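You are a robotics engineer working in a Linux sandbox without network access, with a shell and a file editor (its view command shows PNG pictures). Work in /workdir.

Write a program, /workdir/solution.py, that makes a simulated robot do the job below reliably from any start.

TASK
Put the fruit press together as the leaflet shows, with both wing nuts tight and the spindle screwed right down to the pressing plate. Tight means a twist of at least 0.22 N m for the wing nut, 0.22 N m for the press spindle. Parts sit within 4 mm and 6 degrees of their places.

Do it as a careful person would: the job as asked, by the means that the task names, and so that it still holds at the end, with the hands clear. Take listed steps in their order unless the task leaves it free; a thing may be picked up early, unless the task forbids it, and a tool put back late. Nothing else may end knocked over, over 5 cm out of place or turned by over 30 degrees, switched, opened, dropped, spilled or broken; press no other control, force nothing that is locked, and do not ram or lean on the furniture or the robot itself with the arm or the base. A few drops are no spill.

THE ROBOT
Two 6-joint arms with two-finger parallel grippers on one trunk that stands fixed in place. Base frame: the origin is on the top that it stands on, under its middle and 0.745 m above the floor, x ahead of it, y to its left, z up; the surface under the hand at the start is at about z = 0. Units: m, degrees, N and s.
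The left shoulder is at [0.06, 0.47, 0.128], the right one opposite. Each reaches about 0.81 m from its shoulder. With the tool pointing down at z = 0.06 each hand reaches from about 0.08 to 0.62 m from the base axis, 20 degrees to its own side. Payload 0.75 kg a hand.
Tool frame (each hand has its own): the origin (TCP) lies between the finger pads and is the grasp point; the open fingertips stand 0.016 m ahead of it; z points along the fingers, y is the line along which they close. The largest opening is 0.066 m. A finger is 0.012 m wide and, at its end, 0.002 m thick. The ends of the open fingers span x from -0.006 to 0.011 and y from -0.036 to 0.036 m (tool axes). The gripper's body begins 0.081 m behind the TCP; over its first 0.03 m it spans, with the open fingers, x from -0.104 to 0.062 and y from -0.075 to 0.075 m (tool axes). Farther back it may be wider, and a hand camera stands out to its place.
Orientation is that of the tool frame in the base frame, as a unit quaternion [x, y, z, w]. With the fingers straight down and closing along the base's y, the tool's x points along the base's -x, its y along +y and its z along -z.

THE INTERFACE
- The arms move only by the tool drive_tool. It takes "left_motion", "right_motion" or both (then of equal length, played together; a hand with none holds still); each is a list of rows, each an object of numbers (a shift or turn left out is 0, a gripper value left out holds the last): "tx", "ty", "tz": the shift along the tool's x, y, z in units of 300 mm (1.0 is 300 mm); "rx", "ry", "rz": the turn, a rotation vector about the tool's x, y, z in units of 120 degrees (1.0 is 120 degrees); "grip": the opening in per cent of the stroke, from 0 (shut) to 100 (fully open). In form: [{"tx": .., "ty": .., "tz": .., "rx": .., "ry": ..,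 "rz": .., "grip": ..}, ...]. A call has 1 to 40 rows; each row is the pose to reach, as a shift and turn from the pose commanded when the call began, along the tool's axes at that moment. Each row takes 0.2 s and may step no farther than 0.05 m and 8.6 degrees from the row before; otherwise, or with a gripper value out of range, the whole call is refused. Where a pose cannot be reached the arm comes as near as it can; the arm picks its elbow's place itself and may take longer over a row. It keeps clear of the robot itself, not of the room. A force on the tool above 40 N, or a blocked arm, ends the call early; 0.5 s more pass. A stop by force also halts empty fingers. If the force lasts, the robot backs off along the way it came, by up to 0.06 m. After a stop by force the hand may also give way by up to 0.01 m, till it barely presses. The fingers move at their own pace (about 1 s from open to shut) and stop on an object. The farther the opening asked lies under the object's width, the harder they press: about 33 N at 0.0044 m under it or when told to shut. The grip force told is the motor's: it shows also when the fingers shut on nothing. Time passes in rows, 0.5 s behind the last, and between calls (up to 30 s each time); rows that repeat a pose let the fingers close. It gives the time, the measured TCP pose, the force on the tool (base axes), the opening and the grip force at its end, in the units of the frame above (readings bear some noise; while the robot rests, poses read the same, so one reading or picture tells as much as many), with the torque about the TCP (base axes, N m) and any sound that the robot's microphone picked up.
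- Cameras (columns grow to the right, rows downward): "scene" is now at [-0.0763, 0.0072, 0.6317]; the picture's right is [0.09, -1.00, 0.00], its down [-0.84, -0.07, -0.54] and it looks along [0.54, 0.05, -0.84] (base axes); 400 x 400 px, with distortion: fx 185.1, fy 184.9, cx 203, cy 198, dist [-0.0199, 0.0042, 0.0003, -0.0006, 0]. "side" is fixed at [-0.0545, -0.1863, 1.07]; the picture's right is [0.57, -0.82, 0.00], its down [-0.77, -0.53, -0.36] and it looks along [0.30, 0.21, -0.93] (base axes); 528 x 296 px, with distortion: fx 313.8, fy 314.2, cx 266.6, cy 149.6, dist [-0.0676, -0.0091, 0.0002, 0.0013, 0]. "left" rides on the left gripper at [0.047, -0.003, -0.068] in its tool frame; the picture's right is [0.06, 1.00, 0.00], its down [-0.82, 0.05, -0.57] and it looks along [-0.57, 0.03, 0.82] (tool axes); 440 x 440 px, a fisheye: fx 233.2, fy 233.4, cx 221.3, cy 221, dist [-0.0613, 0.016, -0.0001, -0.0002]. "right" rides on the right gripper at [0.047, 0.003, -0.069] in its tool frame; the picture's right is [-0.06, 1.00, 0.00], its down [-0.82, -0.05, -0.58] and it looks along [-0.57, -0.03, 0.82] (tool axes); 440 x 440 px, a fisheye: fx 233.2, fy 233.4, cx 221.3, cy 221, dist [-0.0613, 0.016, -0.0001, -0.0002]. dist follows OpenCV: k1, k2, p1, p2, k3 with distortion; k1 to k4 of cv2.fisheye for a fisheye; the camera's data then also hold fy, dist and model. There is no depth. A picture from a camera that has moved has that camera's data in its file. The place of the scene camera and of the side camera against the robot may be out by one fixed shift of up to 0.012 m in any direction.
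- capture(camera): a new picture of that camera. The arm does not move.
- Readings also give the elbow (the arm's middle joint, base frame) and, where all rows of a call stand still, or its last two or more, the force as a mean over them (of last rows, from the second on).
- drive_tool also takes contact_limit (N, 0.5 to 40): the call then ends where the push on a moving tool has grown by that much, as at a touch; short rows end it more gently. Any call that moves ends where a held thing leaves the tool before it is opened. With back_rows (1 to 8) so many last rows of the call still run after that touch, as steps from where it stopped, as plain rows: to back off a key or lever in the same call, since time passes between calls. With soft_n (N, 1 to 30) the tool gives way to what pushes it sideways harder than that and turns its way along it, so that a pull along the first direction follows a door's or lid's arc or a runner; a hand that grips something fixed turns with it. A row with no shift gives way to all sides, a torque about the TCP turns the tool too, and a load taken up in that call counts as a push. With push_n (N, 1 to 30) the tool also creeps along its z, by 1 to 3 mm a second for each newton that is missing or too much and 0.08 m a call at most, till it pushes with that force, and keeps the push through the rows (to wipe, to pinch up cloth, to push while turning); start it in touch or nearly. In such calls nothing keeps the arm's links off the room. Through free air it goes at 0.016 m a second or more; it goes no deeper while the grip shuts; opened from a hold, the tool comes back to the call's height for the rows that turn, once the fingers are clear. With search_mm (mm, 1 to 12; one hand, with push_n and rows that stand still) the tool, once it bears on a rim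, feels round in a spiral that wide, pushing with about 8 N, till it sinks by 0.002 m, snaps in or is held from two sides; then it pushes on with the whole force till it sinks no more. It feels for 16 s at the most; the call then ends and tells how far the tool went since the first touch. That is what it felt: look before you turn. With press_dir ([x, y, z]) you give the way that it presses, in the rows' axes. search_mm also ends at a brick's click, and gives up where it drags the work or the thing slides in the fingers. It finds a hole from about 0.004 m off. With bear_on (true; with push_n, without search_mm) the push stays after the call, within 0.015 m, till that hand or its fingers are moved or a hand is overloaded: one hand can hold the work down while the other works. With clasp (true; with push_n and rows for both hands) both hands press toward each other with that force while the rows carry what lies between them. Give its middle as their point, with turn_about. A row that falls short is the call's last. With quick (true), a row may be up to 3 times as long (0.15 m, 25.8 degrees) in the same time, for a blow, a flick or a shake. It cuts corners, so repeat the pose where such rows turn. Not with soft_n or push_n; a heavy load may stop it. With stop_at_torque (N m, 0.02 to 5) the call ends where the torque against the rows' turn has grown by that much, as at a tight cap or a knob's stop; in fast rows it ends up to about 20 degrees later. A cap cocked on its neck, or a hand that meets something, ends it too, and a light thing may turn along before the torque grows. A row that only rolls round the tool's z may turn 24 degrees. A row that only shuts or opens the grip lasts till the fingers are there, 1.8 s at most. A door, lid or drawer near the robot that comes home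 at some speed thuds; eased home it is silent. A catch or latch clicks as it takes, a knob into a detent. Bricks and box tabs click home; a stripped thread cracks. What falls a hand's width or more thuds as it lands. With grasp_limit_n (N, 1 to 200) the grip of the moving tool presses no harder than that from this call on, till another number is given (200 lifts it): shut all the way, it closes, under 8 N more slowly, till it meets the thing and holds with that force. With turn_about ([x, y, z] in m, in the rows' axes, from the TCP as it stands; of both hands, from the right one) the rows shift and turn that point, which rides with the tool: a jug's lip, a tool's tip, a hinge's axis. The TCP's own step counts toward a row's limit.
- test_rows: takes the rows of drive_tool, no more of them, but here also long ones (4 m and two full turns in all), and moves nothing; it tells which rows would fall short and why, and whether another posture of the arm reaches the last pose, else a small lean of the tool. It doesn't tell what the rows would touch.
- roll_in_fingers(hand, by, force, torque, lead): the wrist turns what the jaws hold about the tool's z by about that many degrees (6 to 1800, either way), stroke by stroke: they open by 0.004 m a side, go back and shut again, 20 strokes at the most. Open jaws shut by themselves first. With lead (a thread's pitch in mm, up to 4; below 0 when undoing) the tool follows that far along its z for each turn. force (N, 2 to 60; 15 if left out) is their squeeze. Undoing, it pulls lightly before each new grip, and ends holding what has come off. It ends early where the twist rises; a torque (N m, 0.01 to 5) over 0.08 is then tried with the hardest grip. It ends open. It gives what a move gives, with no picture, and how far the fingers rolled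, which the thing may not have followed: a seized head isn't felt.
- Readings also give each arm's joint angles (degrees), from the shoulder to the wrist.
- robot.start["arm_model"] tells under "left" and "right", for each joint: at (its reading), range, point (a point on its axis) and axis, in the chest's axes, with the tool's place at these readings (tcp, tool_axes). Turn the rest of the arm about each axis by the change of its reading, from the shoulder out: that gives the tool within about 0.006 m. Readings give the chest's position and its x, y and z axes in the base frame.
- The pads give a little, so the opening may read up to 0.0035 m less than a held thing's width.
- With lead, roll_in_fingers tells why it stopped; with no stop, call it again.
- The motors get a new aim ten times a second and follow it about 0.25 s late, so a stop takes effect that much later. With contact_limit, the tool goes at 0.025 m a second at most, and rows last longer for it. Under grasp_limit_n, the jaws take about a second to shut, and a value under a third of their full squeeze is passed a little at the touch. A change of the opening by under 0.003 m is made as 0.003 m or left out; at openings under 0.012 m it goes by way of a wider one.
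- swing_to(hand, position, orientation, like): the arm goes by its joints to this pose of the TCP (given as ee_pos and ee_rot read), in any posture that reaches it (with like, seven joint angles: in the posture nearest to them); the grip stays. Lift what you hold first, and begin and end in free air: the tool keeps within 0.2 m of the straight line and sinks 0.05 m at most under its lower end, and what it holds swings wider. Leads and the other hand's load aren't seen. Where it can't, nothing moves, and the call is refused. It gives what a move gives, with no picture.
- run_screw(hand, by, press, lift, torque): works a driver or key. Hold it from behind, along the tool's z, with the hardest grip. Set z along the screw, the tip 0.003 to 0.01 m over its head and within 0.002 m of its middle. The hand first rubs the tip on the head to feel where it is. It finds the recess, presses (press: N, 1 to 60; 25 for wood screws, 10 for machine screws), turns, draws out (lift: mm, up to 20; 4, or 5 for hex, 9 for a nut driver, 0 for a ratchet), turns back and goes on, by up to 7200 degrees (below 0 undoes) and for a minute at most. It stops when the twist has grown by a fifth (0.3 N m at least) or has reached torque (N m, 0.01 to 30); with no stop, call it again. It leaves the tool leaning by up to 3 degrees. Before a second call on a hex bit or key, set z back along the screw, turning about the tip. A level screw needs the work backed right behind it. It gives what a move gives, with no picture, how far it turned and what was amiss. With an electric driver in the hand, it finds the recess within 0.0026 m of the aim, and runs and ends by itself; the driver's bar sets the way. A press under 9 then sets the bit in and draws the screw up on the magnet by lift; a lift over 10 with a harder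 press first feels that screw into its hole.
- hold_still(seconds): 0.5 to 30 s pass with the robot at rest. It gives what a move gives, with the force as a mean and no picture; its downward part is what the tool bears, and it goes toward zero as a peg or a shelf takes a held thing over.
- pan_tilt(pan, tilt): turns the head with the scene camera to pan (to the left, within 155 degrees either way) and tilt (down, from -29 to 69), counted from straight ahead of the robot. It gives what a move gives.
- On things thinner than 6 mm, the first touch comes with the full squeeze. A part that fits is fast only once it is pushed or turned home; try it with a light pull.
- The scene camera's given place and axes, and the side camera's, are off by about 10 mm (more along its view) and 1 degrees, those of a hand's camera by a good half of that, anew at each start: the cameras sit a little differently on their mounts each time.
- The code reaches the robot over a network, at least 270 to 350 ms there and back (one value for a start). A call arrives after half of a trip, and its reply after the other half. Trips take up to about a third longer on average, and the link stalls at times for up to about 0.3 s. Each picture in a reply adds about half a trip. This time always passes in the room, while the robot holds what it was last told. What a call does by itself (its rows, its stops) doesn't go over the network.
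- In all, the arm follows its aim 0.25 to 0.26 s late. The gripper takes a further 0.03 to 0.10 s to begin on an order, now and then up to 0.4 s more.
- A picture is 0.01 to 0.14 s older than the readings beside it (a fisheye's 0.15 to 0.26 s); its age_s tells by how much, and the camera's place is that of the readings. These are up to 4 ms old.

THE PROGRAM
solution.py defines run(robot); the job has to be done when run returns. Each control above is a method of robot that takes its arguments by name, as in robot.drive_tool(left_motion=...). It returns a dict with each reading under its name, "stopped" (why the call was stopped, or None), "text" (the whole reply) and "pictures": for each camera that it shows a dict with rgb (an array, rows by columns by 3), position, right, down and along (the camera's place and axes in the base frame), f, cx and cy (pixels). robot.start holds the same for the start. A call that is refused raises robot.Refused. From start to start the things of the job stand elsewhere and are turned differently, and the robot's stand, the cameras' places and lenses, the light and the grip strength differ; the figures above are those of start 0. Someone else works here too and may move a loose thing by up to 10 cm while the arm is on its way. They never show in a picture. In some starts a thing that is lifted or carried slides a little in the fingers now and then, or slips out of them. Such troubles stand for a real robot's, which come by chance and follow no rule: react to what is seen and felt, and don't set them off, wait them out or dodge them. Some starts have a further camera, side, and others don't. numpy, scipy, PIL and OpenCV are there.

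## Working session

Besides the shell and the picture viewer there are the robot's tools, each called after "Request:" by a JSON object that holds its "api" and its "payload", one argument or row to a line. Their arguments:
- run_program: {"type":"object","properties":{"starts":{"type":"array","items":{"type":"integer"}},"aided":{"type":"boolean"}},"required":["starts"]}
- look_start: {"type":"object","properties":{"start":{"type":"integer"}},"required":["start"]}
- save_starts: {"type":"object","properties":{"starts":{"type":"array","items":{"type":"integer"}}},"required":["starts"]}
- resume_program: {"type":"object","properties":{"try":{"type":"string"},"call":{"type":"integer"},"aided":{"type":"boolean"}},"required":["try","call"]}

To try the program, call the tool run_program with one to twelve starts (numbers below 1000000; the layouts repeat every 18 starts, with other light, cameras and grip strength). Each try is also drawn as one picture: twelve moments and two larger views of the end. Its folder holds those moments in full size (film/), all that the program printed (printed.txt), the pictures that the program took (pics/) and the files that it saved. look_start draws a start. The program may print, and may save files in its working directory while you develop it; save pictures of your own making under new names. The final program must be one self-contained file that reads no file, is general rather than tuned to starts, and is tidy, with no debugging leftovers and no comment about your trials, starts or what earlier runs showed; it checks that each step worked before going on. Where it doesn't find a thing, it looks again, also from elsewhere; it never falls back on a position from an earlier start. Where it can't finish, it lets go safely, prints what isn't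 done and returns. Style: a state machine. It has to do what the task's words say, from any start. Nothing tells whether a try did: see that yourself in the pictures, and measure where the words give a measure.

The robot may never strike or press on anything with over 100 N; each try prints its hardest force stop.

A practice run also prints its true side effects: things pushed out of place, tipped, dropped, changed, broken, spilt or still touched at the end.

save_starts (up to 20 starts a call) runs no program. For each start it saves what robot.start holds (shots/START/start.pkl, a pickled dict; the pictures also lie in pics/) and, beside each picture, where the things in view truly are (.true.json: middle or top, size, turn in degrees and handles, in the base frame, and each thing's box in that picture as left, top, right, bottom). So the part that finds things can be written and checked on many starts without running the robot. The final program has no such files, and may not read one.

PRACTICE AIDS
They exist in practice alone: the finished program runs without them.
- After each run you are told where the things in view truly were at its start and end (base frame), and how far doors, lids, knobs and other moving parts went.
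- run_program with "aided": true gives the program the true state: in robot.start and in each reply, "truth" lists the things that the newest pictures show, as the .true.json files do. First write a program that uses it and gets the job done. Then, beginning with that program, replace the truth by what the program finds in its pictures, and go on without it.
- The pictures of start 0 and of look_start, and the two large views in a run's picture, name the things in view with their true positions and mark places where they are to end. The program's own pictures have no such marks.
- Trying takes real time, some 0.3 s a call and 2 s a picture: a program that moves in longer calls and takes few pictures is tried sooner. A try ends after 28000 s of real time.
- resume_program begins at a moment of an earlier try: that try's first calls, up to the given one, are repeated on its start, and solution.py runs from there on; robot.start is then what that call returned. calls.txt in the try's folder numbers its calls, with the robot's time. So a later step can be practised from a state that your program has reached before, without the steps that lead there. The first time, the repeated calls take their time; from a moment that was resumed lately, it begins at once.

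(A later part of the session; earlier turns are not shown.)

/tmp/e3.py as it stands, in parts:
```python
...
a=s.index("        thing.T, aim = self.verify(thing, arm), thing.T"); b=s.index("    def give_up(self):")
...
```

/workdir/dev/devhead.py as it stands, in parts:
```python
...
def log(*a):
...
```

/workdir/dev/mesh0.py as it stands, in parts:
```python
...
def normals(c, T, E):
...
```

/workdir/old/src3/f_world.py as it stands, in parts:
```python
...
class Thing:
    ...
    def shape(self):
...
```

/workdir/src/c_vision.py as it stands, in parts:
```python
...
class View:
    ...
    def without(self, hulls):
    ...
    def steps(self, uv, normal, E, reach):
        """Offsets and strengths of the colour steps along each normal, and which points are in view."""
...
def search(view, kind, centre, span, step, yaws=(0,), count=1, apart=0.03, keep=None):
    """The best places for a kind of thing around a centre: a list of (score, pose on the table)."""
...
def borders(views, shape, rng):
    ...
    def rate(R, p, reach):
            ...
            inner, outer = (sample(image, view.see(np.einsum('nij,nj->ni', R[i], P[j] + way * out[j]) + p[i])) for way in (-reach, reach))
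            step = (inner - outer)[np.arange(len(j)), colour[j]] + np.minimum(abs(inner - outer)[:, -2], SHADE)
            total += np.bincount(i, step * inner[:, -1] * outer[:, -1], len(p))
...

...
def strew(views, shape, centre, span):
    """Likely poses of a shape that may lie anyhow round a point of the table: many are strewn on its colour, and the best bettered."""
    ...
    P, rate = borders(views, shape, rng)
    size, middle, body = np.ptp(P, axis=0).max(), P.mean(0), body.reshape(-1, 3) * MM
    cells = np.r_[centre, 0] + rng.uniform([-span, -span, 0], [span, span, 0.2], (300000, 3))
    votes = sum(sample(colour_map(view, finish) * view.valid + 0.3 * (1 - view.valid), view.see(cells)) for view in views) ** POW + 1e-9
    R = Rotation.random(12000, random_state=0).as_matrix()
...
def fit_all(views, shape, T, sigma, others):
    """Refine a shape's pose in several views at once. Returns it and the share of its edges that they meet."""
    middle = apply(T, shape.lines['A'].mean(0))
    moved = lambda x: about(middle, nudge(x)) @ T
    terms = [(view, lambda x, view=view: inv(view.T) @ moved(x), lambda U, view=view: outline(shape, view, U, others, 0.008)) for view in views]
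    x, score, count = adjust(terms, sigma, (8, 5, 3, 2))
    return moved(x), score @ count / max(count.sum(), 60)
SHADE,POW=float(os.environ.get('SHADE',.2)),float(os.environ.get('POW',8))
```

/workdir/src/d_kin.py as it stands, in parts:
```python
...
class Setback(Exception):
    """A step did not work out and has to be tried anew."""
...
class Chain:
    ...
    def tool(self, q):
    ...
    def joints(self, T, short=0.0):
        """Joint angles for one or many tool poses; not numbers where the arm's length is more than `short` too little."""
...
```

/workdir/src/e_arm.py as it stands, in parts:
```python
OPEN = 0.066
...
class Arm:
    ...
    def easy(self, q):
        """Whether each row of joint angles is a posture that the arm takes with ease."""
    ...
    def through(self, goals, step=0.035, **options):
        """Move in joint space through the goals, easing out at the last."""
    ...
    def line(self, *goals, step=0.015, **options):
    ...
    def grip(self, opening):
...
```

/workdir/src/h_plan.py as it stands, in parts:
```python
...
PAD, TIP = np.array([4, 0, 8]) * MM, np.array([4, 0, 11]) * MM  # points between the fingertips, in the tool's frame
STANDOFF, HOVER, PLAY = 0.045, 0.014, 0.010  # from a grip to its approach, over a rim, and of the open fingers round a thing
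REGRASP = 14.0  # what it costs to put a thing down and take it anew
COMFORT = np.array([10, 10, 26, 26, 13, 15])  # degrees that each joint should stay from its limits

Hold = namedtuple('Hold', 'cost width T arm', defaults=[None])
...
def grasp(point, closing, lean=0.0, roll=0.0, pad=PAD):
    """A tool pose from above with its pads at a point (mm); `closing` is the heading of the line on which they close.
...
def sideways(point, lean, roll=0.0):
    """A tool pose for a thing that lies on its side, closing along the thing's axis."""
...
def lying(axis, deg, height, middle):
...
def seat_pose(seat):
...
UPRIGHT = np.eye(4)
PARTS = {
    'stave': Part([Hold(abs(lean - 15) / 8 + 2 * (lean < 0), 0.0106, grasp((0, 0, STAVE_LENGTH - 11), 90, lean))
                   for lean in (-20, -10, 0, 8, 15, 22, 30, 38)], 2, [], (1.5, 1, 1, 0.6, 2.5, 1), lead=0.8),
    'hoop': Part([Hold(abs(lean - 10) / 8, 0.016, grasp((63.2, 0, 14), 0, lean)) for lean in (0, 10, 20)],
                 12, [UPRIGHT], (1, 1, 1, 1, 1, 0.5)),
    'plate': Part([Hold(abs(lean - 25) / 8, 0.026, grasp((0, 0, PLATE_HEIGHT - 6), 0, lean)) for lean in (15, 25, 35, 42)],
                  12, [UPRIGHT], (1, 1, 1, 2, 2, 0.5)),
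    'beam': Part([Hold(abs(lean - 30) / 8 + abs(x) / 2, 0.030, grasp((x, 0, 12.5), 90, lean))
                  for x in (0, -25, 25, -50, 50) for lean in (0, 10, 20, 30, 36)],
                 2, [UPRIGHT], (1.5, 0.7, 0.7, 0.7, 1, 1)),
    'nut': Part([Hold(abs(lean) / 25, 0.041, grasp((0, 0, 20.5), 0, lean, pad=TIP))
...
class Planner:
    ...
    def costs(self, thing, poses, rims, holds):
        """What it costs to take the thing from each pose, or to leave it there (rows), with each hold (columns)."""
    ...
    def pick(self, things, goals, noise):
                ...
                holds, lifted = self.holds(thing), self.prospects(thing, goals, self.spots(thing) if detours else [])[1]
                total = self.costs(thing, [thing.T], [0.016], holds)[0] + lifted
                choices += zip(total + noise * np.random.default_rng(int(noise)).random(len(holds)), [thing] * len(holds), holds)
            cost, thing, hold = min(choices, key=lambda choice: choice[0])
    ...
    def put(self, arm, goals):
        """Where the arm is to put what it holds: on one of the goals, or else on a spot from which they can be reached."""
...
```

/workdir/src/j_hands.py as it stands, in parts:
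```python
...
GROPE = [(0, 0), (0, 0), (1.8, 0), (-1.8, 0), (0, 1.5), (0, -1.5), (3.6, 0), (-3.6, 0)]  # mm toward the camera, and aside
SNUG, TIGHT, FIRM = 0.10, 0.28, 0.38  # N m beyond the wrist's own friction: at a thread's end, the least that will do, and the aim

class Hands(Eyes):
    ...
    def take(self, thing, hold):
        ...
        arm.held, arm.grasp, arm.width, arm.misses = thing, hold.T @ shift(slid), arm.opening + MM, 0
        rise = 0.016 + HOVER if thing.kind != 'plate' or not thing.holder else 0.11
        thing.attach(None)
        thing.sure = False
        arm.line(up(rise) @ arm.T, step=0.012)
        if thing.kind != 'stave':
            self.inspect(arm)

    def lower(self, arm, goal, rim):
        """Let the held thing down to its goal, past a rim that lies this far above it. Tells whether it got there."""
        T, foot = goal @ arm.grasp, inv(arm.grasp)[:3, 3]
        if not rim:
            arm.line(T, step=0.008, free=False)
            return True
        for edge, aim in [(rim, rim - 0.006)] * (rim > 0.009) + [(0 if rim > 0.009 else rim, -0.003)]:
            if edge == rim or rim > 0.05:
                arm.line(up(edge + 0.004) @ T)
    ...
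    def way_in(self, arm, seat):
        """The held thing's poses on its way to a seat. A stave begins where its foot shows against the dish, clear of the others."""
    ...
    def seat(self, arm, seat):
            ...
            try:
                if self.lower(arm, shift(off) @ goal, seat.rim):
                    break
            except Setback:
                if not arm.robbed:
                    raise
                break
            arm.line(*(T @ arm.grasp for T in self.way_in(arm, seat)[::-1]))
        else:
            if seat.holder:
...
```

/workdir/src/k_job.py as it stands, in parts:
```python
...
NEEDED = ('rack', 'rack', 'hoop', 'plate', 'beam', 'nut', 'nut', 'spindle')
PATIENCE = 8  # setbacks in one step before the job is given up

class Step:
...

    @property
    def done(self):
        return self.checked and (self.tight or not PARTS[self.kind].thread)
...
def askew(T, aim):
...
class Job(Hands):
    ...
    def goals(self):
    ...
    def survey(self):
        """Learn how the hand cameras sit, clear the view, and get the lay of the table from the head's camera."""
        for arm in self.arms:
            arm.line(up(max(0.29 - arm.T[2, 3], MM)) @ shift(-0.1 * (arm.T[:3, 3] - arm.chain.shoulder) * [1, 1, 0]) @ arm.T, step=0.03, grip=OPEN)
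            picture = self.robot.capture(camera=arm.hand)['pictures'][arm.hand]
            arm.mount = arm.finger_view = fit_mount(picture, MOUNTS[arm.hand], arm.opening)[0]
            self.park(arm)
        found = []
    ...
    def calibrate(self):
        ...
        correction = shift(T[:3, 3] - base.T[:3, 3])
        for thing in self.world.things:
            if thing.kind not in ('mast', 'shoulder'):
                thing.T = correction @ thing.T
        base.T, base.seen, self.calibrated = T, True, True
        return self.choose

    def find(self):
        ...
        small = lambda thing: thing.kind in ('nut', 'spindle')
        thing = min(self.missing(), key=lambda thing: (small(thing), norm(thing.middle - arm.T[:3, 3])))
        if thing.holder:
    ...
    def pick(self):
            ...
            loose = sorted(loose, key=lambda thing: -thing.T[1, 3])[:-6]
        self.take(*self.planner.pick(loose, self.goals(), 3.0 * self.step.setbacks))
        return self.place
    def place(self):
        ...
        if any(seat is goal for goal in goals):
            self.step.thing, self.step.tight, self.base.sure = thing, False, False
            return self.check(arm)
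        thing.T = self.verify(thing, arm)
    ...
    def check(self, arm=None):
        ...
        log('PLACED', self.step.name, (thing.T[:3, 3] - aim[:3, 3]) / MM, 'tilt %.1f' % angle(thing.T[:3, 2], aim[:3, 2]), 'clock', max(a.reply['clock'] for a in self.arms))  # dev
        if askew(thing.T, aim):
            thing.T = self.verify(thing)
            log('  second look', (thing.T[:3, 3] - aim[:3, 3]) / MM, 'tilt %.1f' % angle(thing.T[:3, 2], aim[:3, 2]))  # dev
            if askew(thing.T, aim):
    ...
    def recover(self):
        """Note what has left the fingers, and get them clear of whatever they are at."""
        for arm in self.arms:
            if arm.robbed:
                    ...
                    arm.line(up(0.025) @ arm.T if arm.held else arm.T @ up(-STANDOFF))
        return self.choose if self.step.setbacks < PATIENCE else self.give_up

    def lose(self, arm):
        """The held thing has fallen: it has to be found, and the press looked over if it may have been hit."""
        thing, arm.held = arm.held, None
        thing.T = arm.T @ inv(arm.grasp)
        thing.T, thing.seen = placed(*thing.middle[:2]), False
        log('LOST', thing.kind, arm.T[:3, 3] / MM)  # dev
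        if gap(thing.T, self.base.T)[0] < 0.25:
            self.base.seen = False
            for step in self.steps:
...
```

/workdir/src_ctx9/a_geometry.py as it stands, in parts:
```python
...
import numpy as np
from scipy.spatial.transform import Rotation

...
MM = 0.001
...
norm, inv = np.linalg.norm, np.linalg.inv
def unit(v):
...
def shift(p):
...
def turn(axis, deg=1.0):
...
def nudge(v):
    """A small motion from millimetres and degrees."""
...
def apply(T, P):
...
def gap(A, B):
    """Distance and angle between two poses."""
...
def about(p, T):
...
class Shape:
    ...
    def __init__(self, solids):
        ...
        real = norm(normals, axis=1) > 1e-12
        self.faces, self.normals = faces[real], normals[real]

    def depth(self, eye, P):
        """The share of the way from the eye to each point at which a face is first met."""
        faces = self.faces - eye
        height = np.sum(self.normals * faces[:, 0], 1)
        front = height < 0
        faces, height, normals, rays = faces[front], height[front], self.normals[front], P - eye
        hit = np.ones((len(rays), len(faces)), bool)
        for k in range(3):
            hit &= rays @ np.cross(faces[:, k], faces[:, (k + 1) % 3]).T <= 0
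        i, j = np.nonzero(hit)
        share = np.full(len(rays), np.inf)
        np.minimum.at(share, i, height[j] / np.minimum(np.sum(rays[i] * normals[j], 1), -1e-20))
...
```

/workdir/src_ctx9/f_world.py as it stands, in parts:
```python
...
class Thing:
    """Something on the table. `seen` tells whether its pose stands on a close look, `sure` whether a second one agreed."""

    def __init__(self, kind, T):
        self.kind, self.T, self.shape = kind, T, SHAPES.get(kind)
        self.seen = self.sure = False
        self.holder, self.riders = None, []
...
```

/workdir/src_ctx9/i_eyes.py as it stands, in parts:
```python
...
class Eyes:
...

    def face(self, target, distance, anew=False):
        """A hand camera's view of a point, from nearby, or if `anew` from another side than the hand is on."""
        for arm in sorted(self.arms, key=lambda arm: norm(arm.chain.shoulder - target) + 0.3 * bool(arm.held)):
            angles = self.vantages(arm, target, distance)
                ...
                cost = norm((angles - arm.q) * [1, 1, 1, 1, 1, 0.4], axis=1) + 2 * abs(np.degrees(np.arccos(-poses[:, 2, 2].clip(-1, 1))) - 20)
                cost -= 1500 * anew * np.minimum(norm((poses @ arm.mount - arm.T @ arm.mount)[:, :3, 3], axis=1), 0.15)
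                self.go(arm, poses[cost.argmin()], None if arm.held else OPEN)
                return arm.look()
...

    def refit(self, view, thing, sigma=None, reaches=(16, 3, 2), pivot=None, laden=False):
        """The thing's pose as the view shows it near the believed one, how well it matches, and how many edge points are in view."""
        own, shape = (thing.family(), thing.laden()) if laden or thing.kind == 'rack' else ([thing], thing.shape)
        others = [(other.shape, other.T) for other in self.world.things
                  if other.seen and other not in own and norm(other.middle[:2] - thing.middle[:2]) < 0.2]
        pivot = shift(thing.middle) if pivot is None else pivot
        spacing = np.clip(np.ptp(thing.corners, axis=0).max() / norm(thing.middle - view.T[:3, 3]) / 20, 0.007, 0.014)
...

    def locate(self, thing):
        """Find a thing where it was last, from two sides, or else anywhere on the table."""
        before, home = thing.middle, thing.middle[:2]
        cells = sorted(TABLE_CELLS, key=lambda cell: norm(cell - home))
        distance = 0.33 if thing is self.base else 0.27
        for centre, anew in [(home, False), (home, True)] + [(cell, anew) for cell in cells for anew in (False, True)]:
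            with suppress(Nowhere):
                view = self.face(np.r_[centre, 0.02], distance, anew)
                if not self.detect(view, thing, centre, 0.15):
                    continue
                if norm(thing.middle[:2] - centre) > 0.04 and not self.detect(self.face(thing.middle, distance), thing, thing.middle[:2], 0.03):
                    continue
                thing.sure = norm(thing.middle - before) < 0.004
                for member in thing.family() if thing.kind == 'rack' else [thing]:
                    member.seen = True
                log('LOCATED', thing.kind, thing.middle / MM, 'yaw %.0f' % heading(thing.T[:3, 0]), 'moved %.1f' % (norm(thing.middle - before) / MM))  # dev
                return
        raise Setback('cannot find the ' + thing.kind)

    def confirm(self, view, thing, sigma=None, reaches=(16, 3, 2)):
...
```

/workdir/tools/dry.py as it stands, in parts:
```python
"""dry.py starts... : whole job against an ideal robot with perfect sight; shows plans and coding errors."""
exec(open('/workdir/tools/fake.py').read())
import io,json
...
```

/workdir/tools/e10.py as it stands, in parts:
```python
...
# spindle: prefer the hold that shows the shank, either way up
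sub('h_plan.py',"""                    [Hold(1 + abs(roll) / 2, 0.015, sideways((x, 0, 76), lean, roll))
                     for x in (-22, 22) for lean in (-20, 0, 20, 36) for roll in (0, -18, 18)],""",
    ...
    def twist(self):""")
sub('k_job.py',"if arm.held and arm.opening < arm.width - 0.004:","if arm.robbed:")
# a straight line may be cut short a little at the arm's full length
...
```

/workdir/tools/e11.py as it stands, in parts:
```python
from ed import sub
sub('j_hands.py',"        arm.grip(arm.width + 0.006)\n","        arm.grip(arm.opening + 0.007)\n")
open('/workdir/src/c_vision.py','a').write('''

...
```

```bash
cd /workdir; cp -r src src_ctx10; cat > /tmp/e1.py <<'EOF'
import sys; sys.path.insert(0,'/workdir/tools')
from ed import sub
sub('a_geometry.py',"from scipy.spatial.transform","from scipy.spatial import ConvexHull\nfrom scipy.spatial.transform")
sub('a_geometry.py',"""        self.faces, self.normals = faces[real], normals[real]
""","""        self.faces, self.normals = faces[real], normals[real]
        self.middle = (A.min(0) + A.max(0)) / 2

    def flipped(self, T):
        return T @ about(self.middle, turn(X, 180))

    def rested(self, T):
        \"\"\"The pose in which it would come to rest on the bare table from T.\"\"\"
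        middle = apply(T, self.middle)
        planes = ConvexHull(apply(T, self.lines['A']) - middle).equations
        *normal, depth = planes[np.argmax(planes[:, 2] / planes[:, 3])]
        return up(-depth - middle[2]) @ about(middle, turn(unit(np.cross(Z, normal) + 1e-12), angle(normal, -Z))) @ T
""")
sub('c_vision.py',"SHADE,POW=float(os.environ.get('SHADE',.2)),float(os.environ.get('POW',8))\n","")
sub('c_vision.py',"[:, -2], SHADE)","[:, -2], 0.2)")
sub('c_vision.py',"** POW +","** 8 +")
sub('c_vision.py',"size, middle, body = np.ptp(P, axis=0).max(), P.mean(0), body","size, middle, body = np.ptp(P, axis=0).max(), P.mean(0), body")
sub('c_vision.py',"""    middle = apply(T, shape.lines['A'].mean(0))
    moved = lambda x: about(middle, nudge(x)) @ T
""","""    moved = lambda x: about(apply(T, shape.middle), nudge(x)) @ T
""")
open('/workdir/src/c_vision.py','a').write('''

def sift(views, shape, guesses, others):
    """The best pose that comes of the guesses, either way up, and its score. One that rests on the table, or is upright, is favoured."""
    worth = lambda found: found[1] + 0.015 * found[0][2, 2] + 0.04 * (gap(found[0], shape.rested(found[0]))[1] < 1.5)
    fits = [fit_all(views, shape, T, [4] * 6, others) for T in guesses]
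    fits = sorted(fits, key=worth)[-4:]
    fits += [fit_all(views, shape, shape.flipped(T), [4] * 6, others) for T, _ in fits]
    fits += [fit_all(views, shape, shape.rested(T), (3, 3, 1, 0.3, 0.3, 3), others) for T, _ in fits]
    return max(fits, key=worth)
''')
sub('f_world.py','''    """Something on the table. `seen` tells whether its pose stands on a close look, `sure` whether a second one agreed."""
''','''    """Something on the table.

    `seen` tells whether its pose stands on a close look, `sure` whether a second one agreed, `fallen` whether it may lie anyhow."""
''')
sub('f_world.py',"self.seen = self.sure = False","self.seen = self.sure = self.fallen = False")
sub('i_eyes.py','''    def face(self, target, distance, anew=False):
        """A hand camera's view of a point, from nearby, or if `anew` from another side than the hand is on."""
''','''    def face(self, target, distance, anew=False, earlier=()):
        """A hand camera's view of a point, from nearby, or if `anew` from another side than the hand is on and than earlier views."""
''')
sub('i_eyes.py','''                cost -= 1500 * anew * np.minimum(norm((poses @ arm.mount - arm.T @ arm.mount)[:, :3, 3], axis=1), 0.15)
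''','''                cameras = np.array([arm.T @ arm.mount] + [view.T for view in earlier])[:, None]
                cost -= 1500 * anew * np.minimum(norm((poses @ arm.mount - cameras)[..., :3, 3], axis=2).min(0), 0.15)
''')
sub('i_eyes.py','''    def refit(self, view''','''    def neighbours(self, centre, own, within):
        """Shapes and poses of the things that may hide what lies at a point."""
        return [(other.shape, other.T) for other in self.world.things
                if other.seen and other not in own and norm(other.middle[:2] - centre[:2]) < within]

    def refit(self, view''')
sub('i_eyes.py','''        others = [(other.shape, other.T) for other in self.world.things
                  if other.seen and other not in own and norm(other.middle[:2] - thing.middle[:2]) < 0.2]
''','''        others = self.neighbours(thing.middle, own, 0.2)
''')
sub('i_eyes.py','''    def locate(self, thing):
        """Find a thing where it was last, from two sides, or else anywhere on the table."""
        before, home = thing.middle, thing.middle[:2]
        cells = sorted(TABLE_CELLS, key=lambda cell: norm(cell - home))
        distance = 0.33 if thing is self.base else 0.27
        for centre, anew in [(home, False), (home, True)] + [(cell, anew) for cell in cells for anew in (False, True)]:
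            with suppress(Nowhere):
                view = self.face(np.r_[centre, 0.02], distance, anew)
                if not self.detect(view, thing, centre, 0.15):
                    continue
                if norm(thing.middle[:2] - centre) > 0.04 and not self.detect(self.face(thing.middle, distance), thing, thing.middle[:2], 0.03):
                    continue
                thing.sure = norm(thing.middle - before) < 0.004
                for member in thing.family() if thing.kind == 'rack' else [thing]:
                    member.seen = True
                log('LOCATED', thing.kind, thing.middle / MM, 'yaw %.0f' % heading(thing.T[:3, 0]), 'moved %.1f' % (norm(thing.middle - before) / MM))  # dev
                return
        raise Setback('cannot find the ' + thing.kind)
''','''    def spot(self, thing, centre, anew):
        """Seek a thing that rests as it should round a point of the table, and look straight at it if it is off to a side."""
        distance = 0.33 if thing is self.base else 0.27
        if not self.detect(self.face(np.r_[centre, 0.02], distance, anew), thing, centre, 0.15):
            return False
        return norm(thing.middle[:2] - centre) < 0.04 or self.detect(self.face(thing.middle, distance), thing, thing.middle[:2], 0.03)

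    def trace(self, thing, centre):
        """Seek a thing that may lie anyhow round a point of the table, from three sides, and then more closely."""
        kind, before, target = thing.kind, thing.T, np.r_[centre, 0.04]
        alike = [apply(other.T, hull) for other in self.world.things for hull in other.hulls
                 if other.kind == 'leaflet' or other.kind == kind and other.seen]
        for distance, span, least in ((0.3, 0.2, 0.35), (0.24, 0.06, 0.48)):
            views = []
            for _ in range(3):
                views.append(self.face(target, distance, True, views))
            plain = [view.without(alike) for view in views]
            guesses = [thing.T] + strew(plain, thing.shape, target[:2], span)
            guesses += [search(view, kind, target[:2], (span, span), 0.003, SOUGHT[kind][1])[0][1] for view in plain if kind in SOUGHT]
            T, score = sift(plain, thing.shape, guesses, self.neighbours(target, [thing], 0.3))
            [keep_fit(view, kind, thing.T, T, score) for view in views]  # dev
            log('  trace', [view.dev for view in views], kind, '%.2f' % score, apply(T, thing.shape.middle) / MM, 'tilt %.0f' % angle(T[:3, 2], Z))  # dev
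            thing.T = T if score > least else before
            if score <= least:
                return False
            target = thing.middle
        return True

    def locate(self, thing):
        """Find a thing where it was last, looking twice, or else anywhere on the table."""
        before, home = thing.middle, thing.middle[:2]
        for centre in [home] + sorted(TABLE_CELLS, key=lambda cell: norm(cell - home)):
            for anew in (False, True):
                with suppress(Nowhere):
                    if self.trace(thing, centre) if thing.fallen else self.spot(thing, centre, anew):
                        thing.sure = norm(thing.middle - before) < 0.004
                        for member in thing.family() if thing.kind == 'rack' else [thing]:
                            member.seen = True
                        log('LOCATED', thing.kind, thing.middle / MM, 'yaw %.0f' % heading(thing.T[:3, 0]), 'moved %.1f' % (norm(thing.middle - before) / MM))  # dev
                        return
        thing.fallen = thing.kind in PARTS and not thing.fallen and thing.kind != 'stave' or thing.kind == 'stave'
        raise Setback('cannot find the ' + thing.kind)
''')
sub('i_eyes.py',"""        thing.fallen = thing.kind in PARTS and not thing.fallen and thing.kind != 'stave' or thing.kind == 'stave'
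""","""        thing.fallen = thing.kind in PARTS
""")
# hands
sub('j_hands.py',"""        rise = 0.016 + HOVER if thing.kind != 'plate' or not thing.holder else 0.11
        thing.attach(None)
        thing.sure = False
        arm.line(up(rise) @ arm.T, step=0.012)
        if thing.kind != 'stave':
            self.inspect(arm)
""","""        thing.attach(None)
        thing.sure = thing.fallen = False
        self.lift(arm)

    def lift(self, arm):
        \"\"\"Raise the held thing straight up until it is clear of the others.\"\"\"
        thing, lifts = arm.held, np.array([up(rise) for rise in RISES])
        room = self.world.distance(np.array([apply(T @ thing.T, thing.skin()) for T in lifts]), 0.006, [thing]).min(1)
        reached = np.isfinite(arm.chain.joints(lifts @ arm.T)).all(1)
        arm.line(lifts[np.argmax(np.where(reached, room, -1))] @ arm.T, step=0.012)
        log('  lifted', RISES[np.argmax(np.where(reached, room, -1))])  # dev
        if thing.kind != 'stave':
            self.inspect(arm)
""")
sub('j_hands.py',"SNUG, TIGHT","RISES = 0.03, 0.06, 0.11, 0.15\nSNUG, TIGHT")
sub('j_hands.py',"""            try:
                if self.lower(arm, shift(off) @ goal, seat.rim):
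                    break
            except Setback:
                if not arm.robbed:
                    raise
                break
""","""            if self.lower(arm, shift(off) @ goal, seat.rim):
                break
""")
sub('j_hands.py',"""        thing.attach(None)
        thing.seen = False
        raise Setback('the %s has not stayed' % thing.kind)""","""        thing.fallen = True
        raise Setback('the %s has not stayed' % thing.kind)""")
# job
sub('k_job.py',"key=lambda thing: (small(thing), norm","key=lambda thing: (thing.fallen, small(thing), norm")
sub('k_job.py',"""            if askew(thing.T, aim):
                raise Setback""","""            if askew(thing.T, aim):
                thing.fallen = True
                raise Setback""")
sub('k_job.py','''        """Note what has left the fingers, and get them clear of whatever they are at."""
''','''        """Note what has left the fingers, get them clear of whatever they are at, and doubt the place of what has fallen."""
''')
sub('k_job.py',"""        return self.choose if self.step.setbacks < PATIENCE""","""        for thing in self.world.things:
            if thing.fallen:
                thing.seen = False
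                thing.attach(None)
        return self.choose if self.step.setbacks < PATIENCE""")
sub('k_job.py','''        """The held thing has fallen: it has to be found, and the press looked over if it may have been hit."""
        thing, arm.held = arm.held, None
        thing.T = arm.T @ inv(arm.grasp)
        thing.T, thing.seen = placed(*thing.middle[:2]), False
        log('LOST', thing.kind, arm.T[:3, 3] / MM)  # dev
        if gap(thing.T, self.base.T)[0] < 0.25:
''','''        """Right over its seat a lost thing may have gone in. Else it has to be found, and the press looked over if it may have been hit."""
        thing, arm.held = arm.held, None
        thing.T = arm.T @ inv(arm.grasp)
        log('LOST', thing.kind, arm.T[:3, 3] / MM)  # dev
        seat = min(self.goals(), key=lambda seat: gap(seat_pose(seat), thing.T)[1])
        if norm((seat_pose(seat) - thing.T)[:2, 3]) < 0.008:
            thing.T = seat_pose(seat)
            thing.attach(seat.holder)
            self.step.begin(thing)
            return
        thing.T, thing.fallen = placed(*thing.middle[:2], heading(thing.T[:3, 0])), True
        if gap(thing.T, self.base.T)[0] < 0.25:
''')
sub('k_job.py','''    @property
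    def done(self):''','''    def begin(self, thing):
        """Note the thing that has been put into the seat."""
        self.thing, self.checked, self.tight = thing, False, False

    @property
    def done(self):''')
sub('k_job.py',"""            self.step.thing, self.step.tight, self.base.sure = thing, False, False
""","""            self.step.begin(thing)
            self.base.sure = False
""")
sub('k_job.py',"""        for arm in self.arms:
            with suppress(Setback, self.robot.Refused):
                if arm.held:
                    self.seat(arm, self.planner.put(arm, []))
""","""        \"\"\"Put down what is held, in several tries if need be, and tell what isn't done.\"\"\"
        for arm in self.arms * 4:
            with suppress(Setback, self.robot.Refused):
                if arm.held and not arm.robbed:
                    self.seat(arm, self.planner.put(arm, []))
""")
# holds
sub('h_plan.py',"""                   for lean in (-20, -10, 0, 8, 15, 22, 30, 38)], 2, [], (1.5, 1, 1, 0.6, 2.5, 1), lead=0.8),""",
"""                   for lean in (-20, -10, 0, 8, 15, 22, 30, 38)] +
                  [Hold(RESCUE, width, grasp((0, 0, STAVE_LENGTH - 22), closing, lean, pad=TIP))
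                   for width, closing in ((0.0236, 0), (0.0106, 90)) for lean in (-75, 55, 75)],
                  2, [], (1.5, 1, 1, 0.6, 2.5, 1), lead=0.8),""")
sub('h_plan.py',"""for lean in (15, 25, 35, 42)],
""","""for lean in (15, 25, 35, 42)] +
                  [Hold(RESCUE, 0.022, grasp((0, 0, 62), 0, lean)) for lean in (-65, 65, 80)],
""")
sub('h_plan.py',"""for lean in (0, 10, 20, 30, 36)],
                 2, [UPRIGHT], (1.5""","""for lean in (0, 10, 20, 30, 36)] +
                 [Hold(RESCUE, 0.012, sideways((0, y, 6), lean, over)) for y, over in ((-6, 0), (6, 180)) for lean in (0, 20, 36)],
                 2, [UPRIGHT, lying(X, 50, 15, 6), lying(X, -50, 15, 6)], (1.5""")
sub('h_plan.py',"COMFORT =","RESCUE = 30.0  # what the holds cost that are meant for a thing that has fallen over\nCOMFORT =")
sub('h_plan.py',"""                total = self.costs(thing, [thing.T], [0.016], holds)[0] + lifted
""","""                total = self.costs(thing, [thing.T], [0.016], holds)[0] + (np.minimum(lifted, 1000) if thing.fallen else lifted)
""")
EOF
python /tmp/e1.py && python tools/build.py && python tools/dry.py 0 5 | cut -c1-200; grep -h "SETBACK\|FINISH\|lifted" v/dry0.txt v/dry5.txt | sort | uniq -c
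```

```text
1984 lines
0 calls 555 clock 723 cpu 21
5 calls 570 clock 741 cpu 23
     37   lifted 0.03
      1 FINISH [] setbacks 0 clock 723.0
      1 FINISH [] setbacks 0 clock 741.2
```

```bash
cd /workdir; cat > /tmp/e2.py <<'EOF'
import sys; sys.path.insert(0,'/workdir/tools')
from ed import sub
sub('i_eyes.py',"""                    if self.trace(thing, centre) if thing.fallen else self.spot(thing, centre, anew):
""","""                    anyhow = thing.fallen and not anew or thing.kind not in PROBES
                    if self.trace(thing, centre) if anyhow else self.spot(thing, centre, anew):
""")
sub('k_job.py',"PATIENCE = 8 ","PATIENCE = 10 ")
sub('k_job.py',"""        self.take(*self.planner.pick(""","""        for thing in loose:
            thing.fallen |= self.step.setbacks > 2 and not thing.holder
        self.take(*self.planner.pick(""")
EOF
python /tmp/e2.py
cat > dev/x7.py <<'EOF'
START = int(os.getcwd().split('start')[-1]) if 'start' in os.getcwd() else int(os.environ.get('START', 0))
SMALL = START % 4 == 3
DONE = set()
class Exp(Job):
    def skip(self, step): step.checked = step.tight = True
    def choose(self):
        if SMALL:
            for step in self.steps[12:14]: self.skip(step)
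            for step in self.steps[15:]: step.tight = step.checked
        else:
            for step in self.steps[15:]: self.skip(step)
        return super().choose()
    def give_up(self):
        super().give_up()
        log('GAVEUP', self.step.name)
        if self.step.kind == 'beam' or any(a.held for a in self.arms): return self.finish
        self.skip(self.step)
        for t in [t for t in self.world.things if t.fallen]: self.world.things.remove(t)
        return self.choose if self.step.kind == 'stave' or not SMALL else self.finish
    def place(self):
        arm = next(arm for arm in self.arms if arm.held)
        k = self.steps.index(self.step); rng = np.random.default_rng(START * 100 + k)
        if k in DONE or k not in ((2, 5, 8, 15, 17) if SMALL else (12, 13, 14)): return super().place()
        DONE.add(k)
        thing = arm.held; seat = self.planner.put(arm, self.goals())
        self.park(self.arms[arm is self.arms[0]])
        goal = arm.chain.joints(self.way_in(arm, seat)[0] @ arm.grasp)
        points = np.array([arm.q] + list(self.world.route(arm, goal, arm.opening)))
        dense = np.concatenate([np.linspace(a, b, 30, endpoint=False) for a, b in zip(points, points[1:])])
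        way = np.r_[0, np.cumsum(norm(np.diff(arm.chain.tool(dense)[:, :3, 3], axis=0), axis=1))]
        mode = (START + k) % 3 if not SMALL else 0
        tilted = False
        if mode == 2 and thing.kind != 'hoop':
            for axis, deg in ((X, 65), (X, -65), (Y, 65), (Y, -65)):
                T = up(0.07) @ thing.T @ about(thing.shape.middle, turn(axis if thing.kind == 'plate' else X, deg)) @ arm.grasp
                q = arm.chain.joints(T)
                if arm.easy(q) and self.world.clearance(arm, q, OPEN, 0.02, load=apply(inv(arm.grasp), thing.skin())) > 0.012:
                    with suppress(Nowhere):
                        self.travel(arm, T); tilted = True; break
        if not tilted:
            share = rng.uniform(0.55, 0.95) if mode == 1 else rng.uniform(0.15, 0.7)
            arm.through(dense[1:np.searchsorted(way, share * way[-1]) + 1:3])
        log('DROP', thing.kind, 'mode', mode, tilted, arm.T[:3, 3] / MM, 'call', self.robot.n)
        arm.grip(OPEN); arm.grip(OPEN); arm.grip(0)
        raise Setback('dropped on purpose')
def run(robot): Exp(robot).run()
EOF
cat tools/dryx.py | head -20; python tools/build.py x7
```

```text
import sys,os
src=open('/workdir/tools/dry.py').read()
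head,tail=src.split("for st in sys.argv[2-1:]:") if False else src.split("for st in sys.argv[1:]:")
exec(head)
os.chdir('/tmp'); os.environ['START']=sys.argv[2]
exec(open('/workdir/dev/'+sys.argv[1]+'.py').read())
st=int(sys.argv[2])%18; rng=np.random.default_rng(st); LOG=open('/workdir/v/dryx.txt','w'); r=Fake(st); r.n=0; run(r); print(r.n,r.r['clock'])
2034 lines
```

```bash
cd /workdir; cat > tools/dr3.py <<'EOF'
from show import *
im=[];lab=[]
want=sys.argv[1].split(',')
for st in (7,14,17,19,20,21):
    S=load(16,st)
    for k,sc in enumerate(load(16,st,'scenes')):
        if sc['kind'] in want and sc['shots']:
            kind=sc['kind']; V=[view_of(S[i]) for i in sc['shots']]; shape=SHAPES[kind]
            others=[(SHAPES[kk],T) for kk,T,seen in sc['world'] if seen and kk in SHAPES and norm(T[:2,3]-sc['at'][:2])<.3]
            hulls=[apply(T,h) for kk,T,seen in sc['world'] if kk=='leaflet' or seen and kk==sc['kind'] for h in Thing(kk,T).hulls]
            W=[v.without(hulls) for v in V]
            t=time.time(); P=strew(W,shape,sc['at'][:2],.2)+[search(v,kind,sc['at'][:2],(.2,.2),.003,SOUGHT[kind][1])[0][1] for v in W if kind in SOUGHT]; t1=time.time()-t
            T,s=sift(W,shape,P,others)
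            print(st,k,kind,len(V),'%.1fs %.1fs'%(t1,time.time()-t-t1),'%.2f'%s,np.round(Thing(kind,T).middle*1e3),'tilt %.0f'%angle(T[:3,2],Z),'rest %.1f'%gap(T,shape.rested(T))[1])
            for v in V[:2]: im.append(draw(v,[(shape,T)],1,size=(160,120))); lab.append('%d.%d %.2f'%(st,k,s))
mont(im,'/workdir/v/a.png',10,1,labels=lab)
EOF
cd tools; python dr3.py hoop,plate,beam,stave,nut,spindle
```

```text
7 0 beam 3 2.8s 1.2s 0.52 [ 267. -380.   20.] tilt 74 rest 16.1
14 0 hoop 3 3.0s 2.3s 0.72 [381. 300.   5.] tilt 1 rest 0.6
17 0 beam 3 2.7s 1.6s 0.65 [ 358. -379.    6.] tilt 0 rest 0.1
19 0 stave 3 2.5s 0.8s 0.62 [270. 175.   5.] tilt 90 rest 0.1
19 1 stave 3 2.3s 0.8s 0.57 [255.  88.  50.] tilt 98 rest 51.4
19 2 stave 3 2.6s 0.8s 0.64 [220. 154.  18.] tilt 73 rest 17.7
19 3 stave 3 2.6s 0.9s 0.59 [255.  88.  53.] tilt 98 rest 39.6
19 4 stave 3 2.6s 0.8s 0.63 [ 255. -268.    5.] tilt 90 rest 0.0
19 5 stave 3 2.5s 0.9s 0.67 [167. -23.   5.] tilt 90 rest 0.1
19 6 stave 3 2.6s 0.8s 0.62 [167. -24.   5.] tilt 90 rest 0.0
19 7 hoop 3 2.7s 1.9s 0.68 [371.  85.  80.] tilt 68 rest 68.3
19 8 plate 3 2.8s 0.9s 0.64 [507. 372.  55.] tilt 0 rest 0.1
19 9 beam 3 2.8s 1.7s 0.63 [355. -47.  42.] tilt 18 rest 17.8
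19 10 nut 3 2.6s 0.9s 0.60 [495. 255.  10.] tilt 90 rest 0.0
19 11 nut 3 2.7s 0.9s 0.60 [ 330. -222.    9.] tilt 90 rest 0.1
19 12 spindle 3 2.9s 1.0s 0.63 [471. -87.   9.] tilt 85 rest 0.1
20 0 stave 3 2.6s 0.9s 0.55 [111. -33.   5.] tilt 90 rest 0.0
20 1 stave 3 2.6s 0.8s 0.53 [111. -33.   5.] tilt 90 rest 0.0
20 2 stave 3 2.7s 0.8s 0.52 [111. -33.   5.] tilt 90 rest 0.0
20 3 stave 3 2.8s 1.0s 0.65 [282. -78.  49.] tilt 77 rest 15.0
20 4 stave 3 2.6s 1.0s 0.54 [ 278. -109.   54.] tilt 61 rest 34.0
20 5 stave 3 2.7s 1.0s 0.62 [ 132. -330.    5.] tilt 90 rest 0.0
20 6 stave 3 2.6s 1.1s 0.65 [ 230. -229.   14.] tilt 95 rest 26.0
20 7 hoop 3 2.7s 2.4s 0.64 [298. 171.   5.] tilt 0 rest 0.2
20 8 plate 3 3.1s 1.4s 0.25 [305. 173.  32.] tilt 110 rest 0.3
20 9 beam 3 2.9s 1.8s 0.62 [ 170. -182.   37.] tilt 18 rest 17.7
20 10 nut 3 2.7s 0.9s 0.57 [ 496. -217.    8.] tilt 100 rest 15.8
20 11 nut 3 2.6s 1.0s 0.57 [ 280. -235.    9.] tilt 100 rest 18.5
20 12 spindle 3 3.0s 0.9s 0.63 [ 255. -114.   72.] tilt 132 rest 58.7
21 0 stave 3 2.6s 1.0s 0.67 [327. 414.  12.] tilt 90 rest 0.0
21 1 stave 3 2.6s 0.8s 0.65 [218. 109.  11.] tilt 90 rest 0.3
21 2 stave 3 2.6s 0.9s 0.63 [218. 109.  12.] tilt 90 rest 0.0
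21 3 stave 3 2.7s 1.0s 0.40 [ 218. -204.   48.] tilt 166 rest 13.9
21 4 stave 3 2.7s 1.0s 0.52 [ 223. -163.   34.] tilt 91 rest 9.4
21 5 stave 3 2.8s 1.0s 0.66 [ 228. -166.   23.] tilt 89 rest 1.3
21 6 stave 3 2.9s 1.0s 0.58 [ 228. -173.   24.] tilt 91 rest 14.6
21 7 hoop 3 2.9s 2.6s 0.70 [429. 245.   6.] tilt 0 rest 0.4
21 8 plate 3 2.8s 1.7s 0.63 [477. 236.  70.] tilt 0 rest 0.1
21 9 beam 3 2.7s 1.7s 0.63 [370. -46.  41.] tilt 19 rest 19.1
21 10 nut 3 2.6s 0.9s 0.63 [ 483. -139.    9.] tilt 90 rest 0.0
21 11 nut 3 2.8s 0.9s 0.62 [ 482. -139.    9.] tilt 90 rest 0.0
21 12 spindle 3 2.8s 0.9s 0.59 [ 496. -163.    8.] tilt 85 rest 0.0
```

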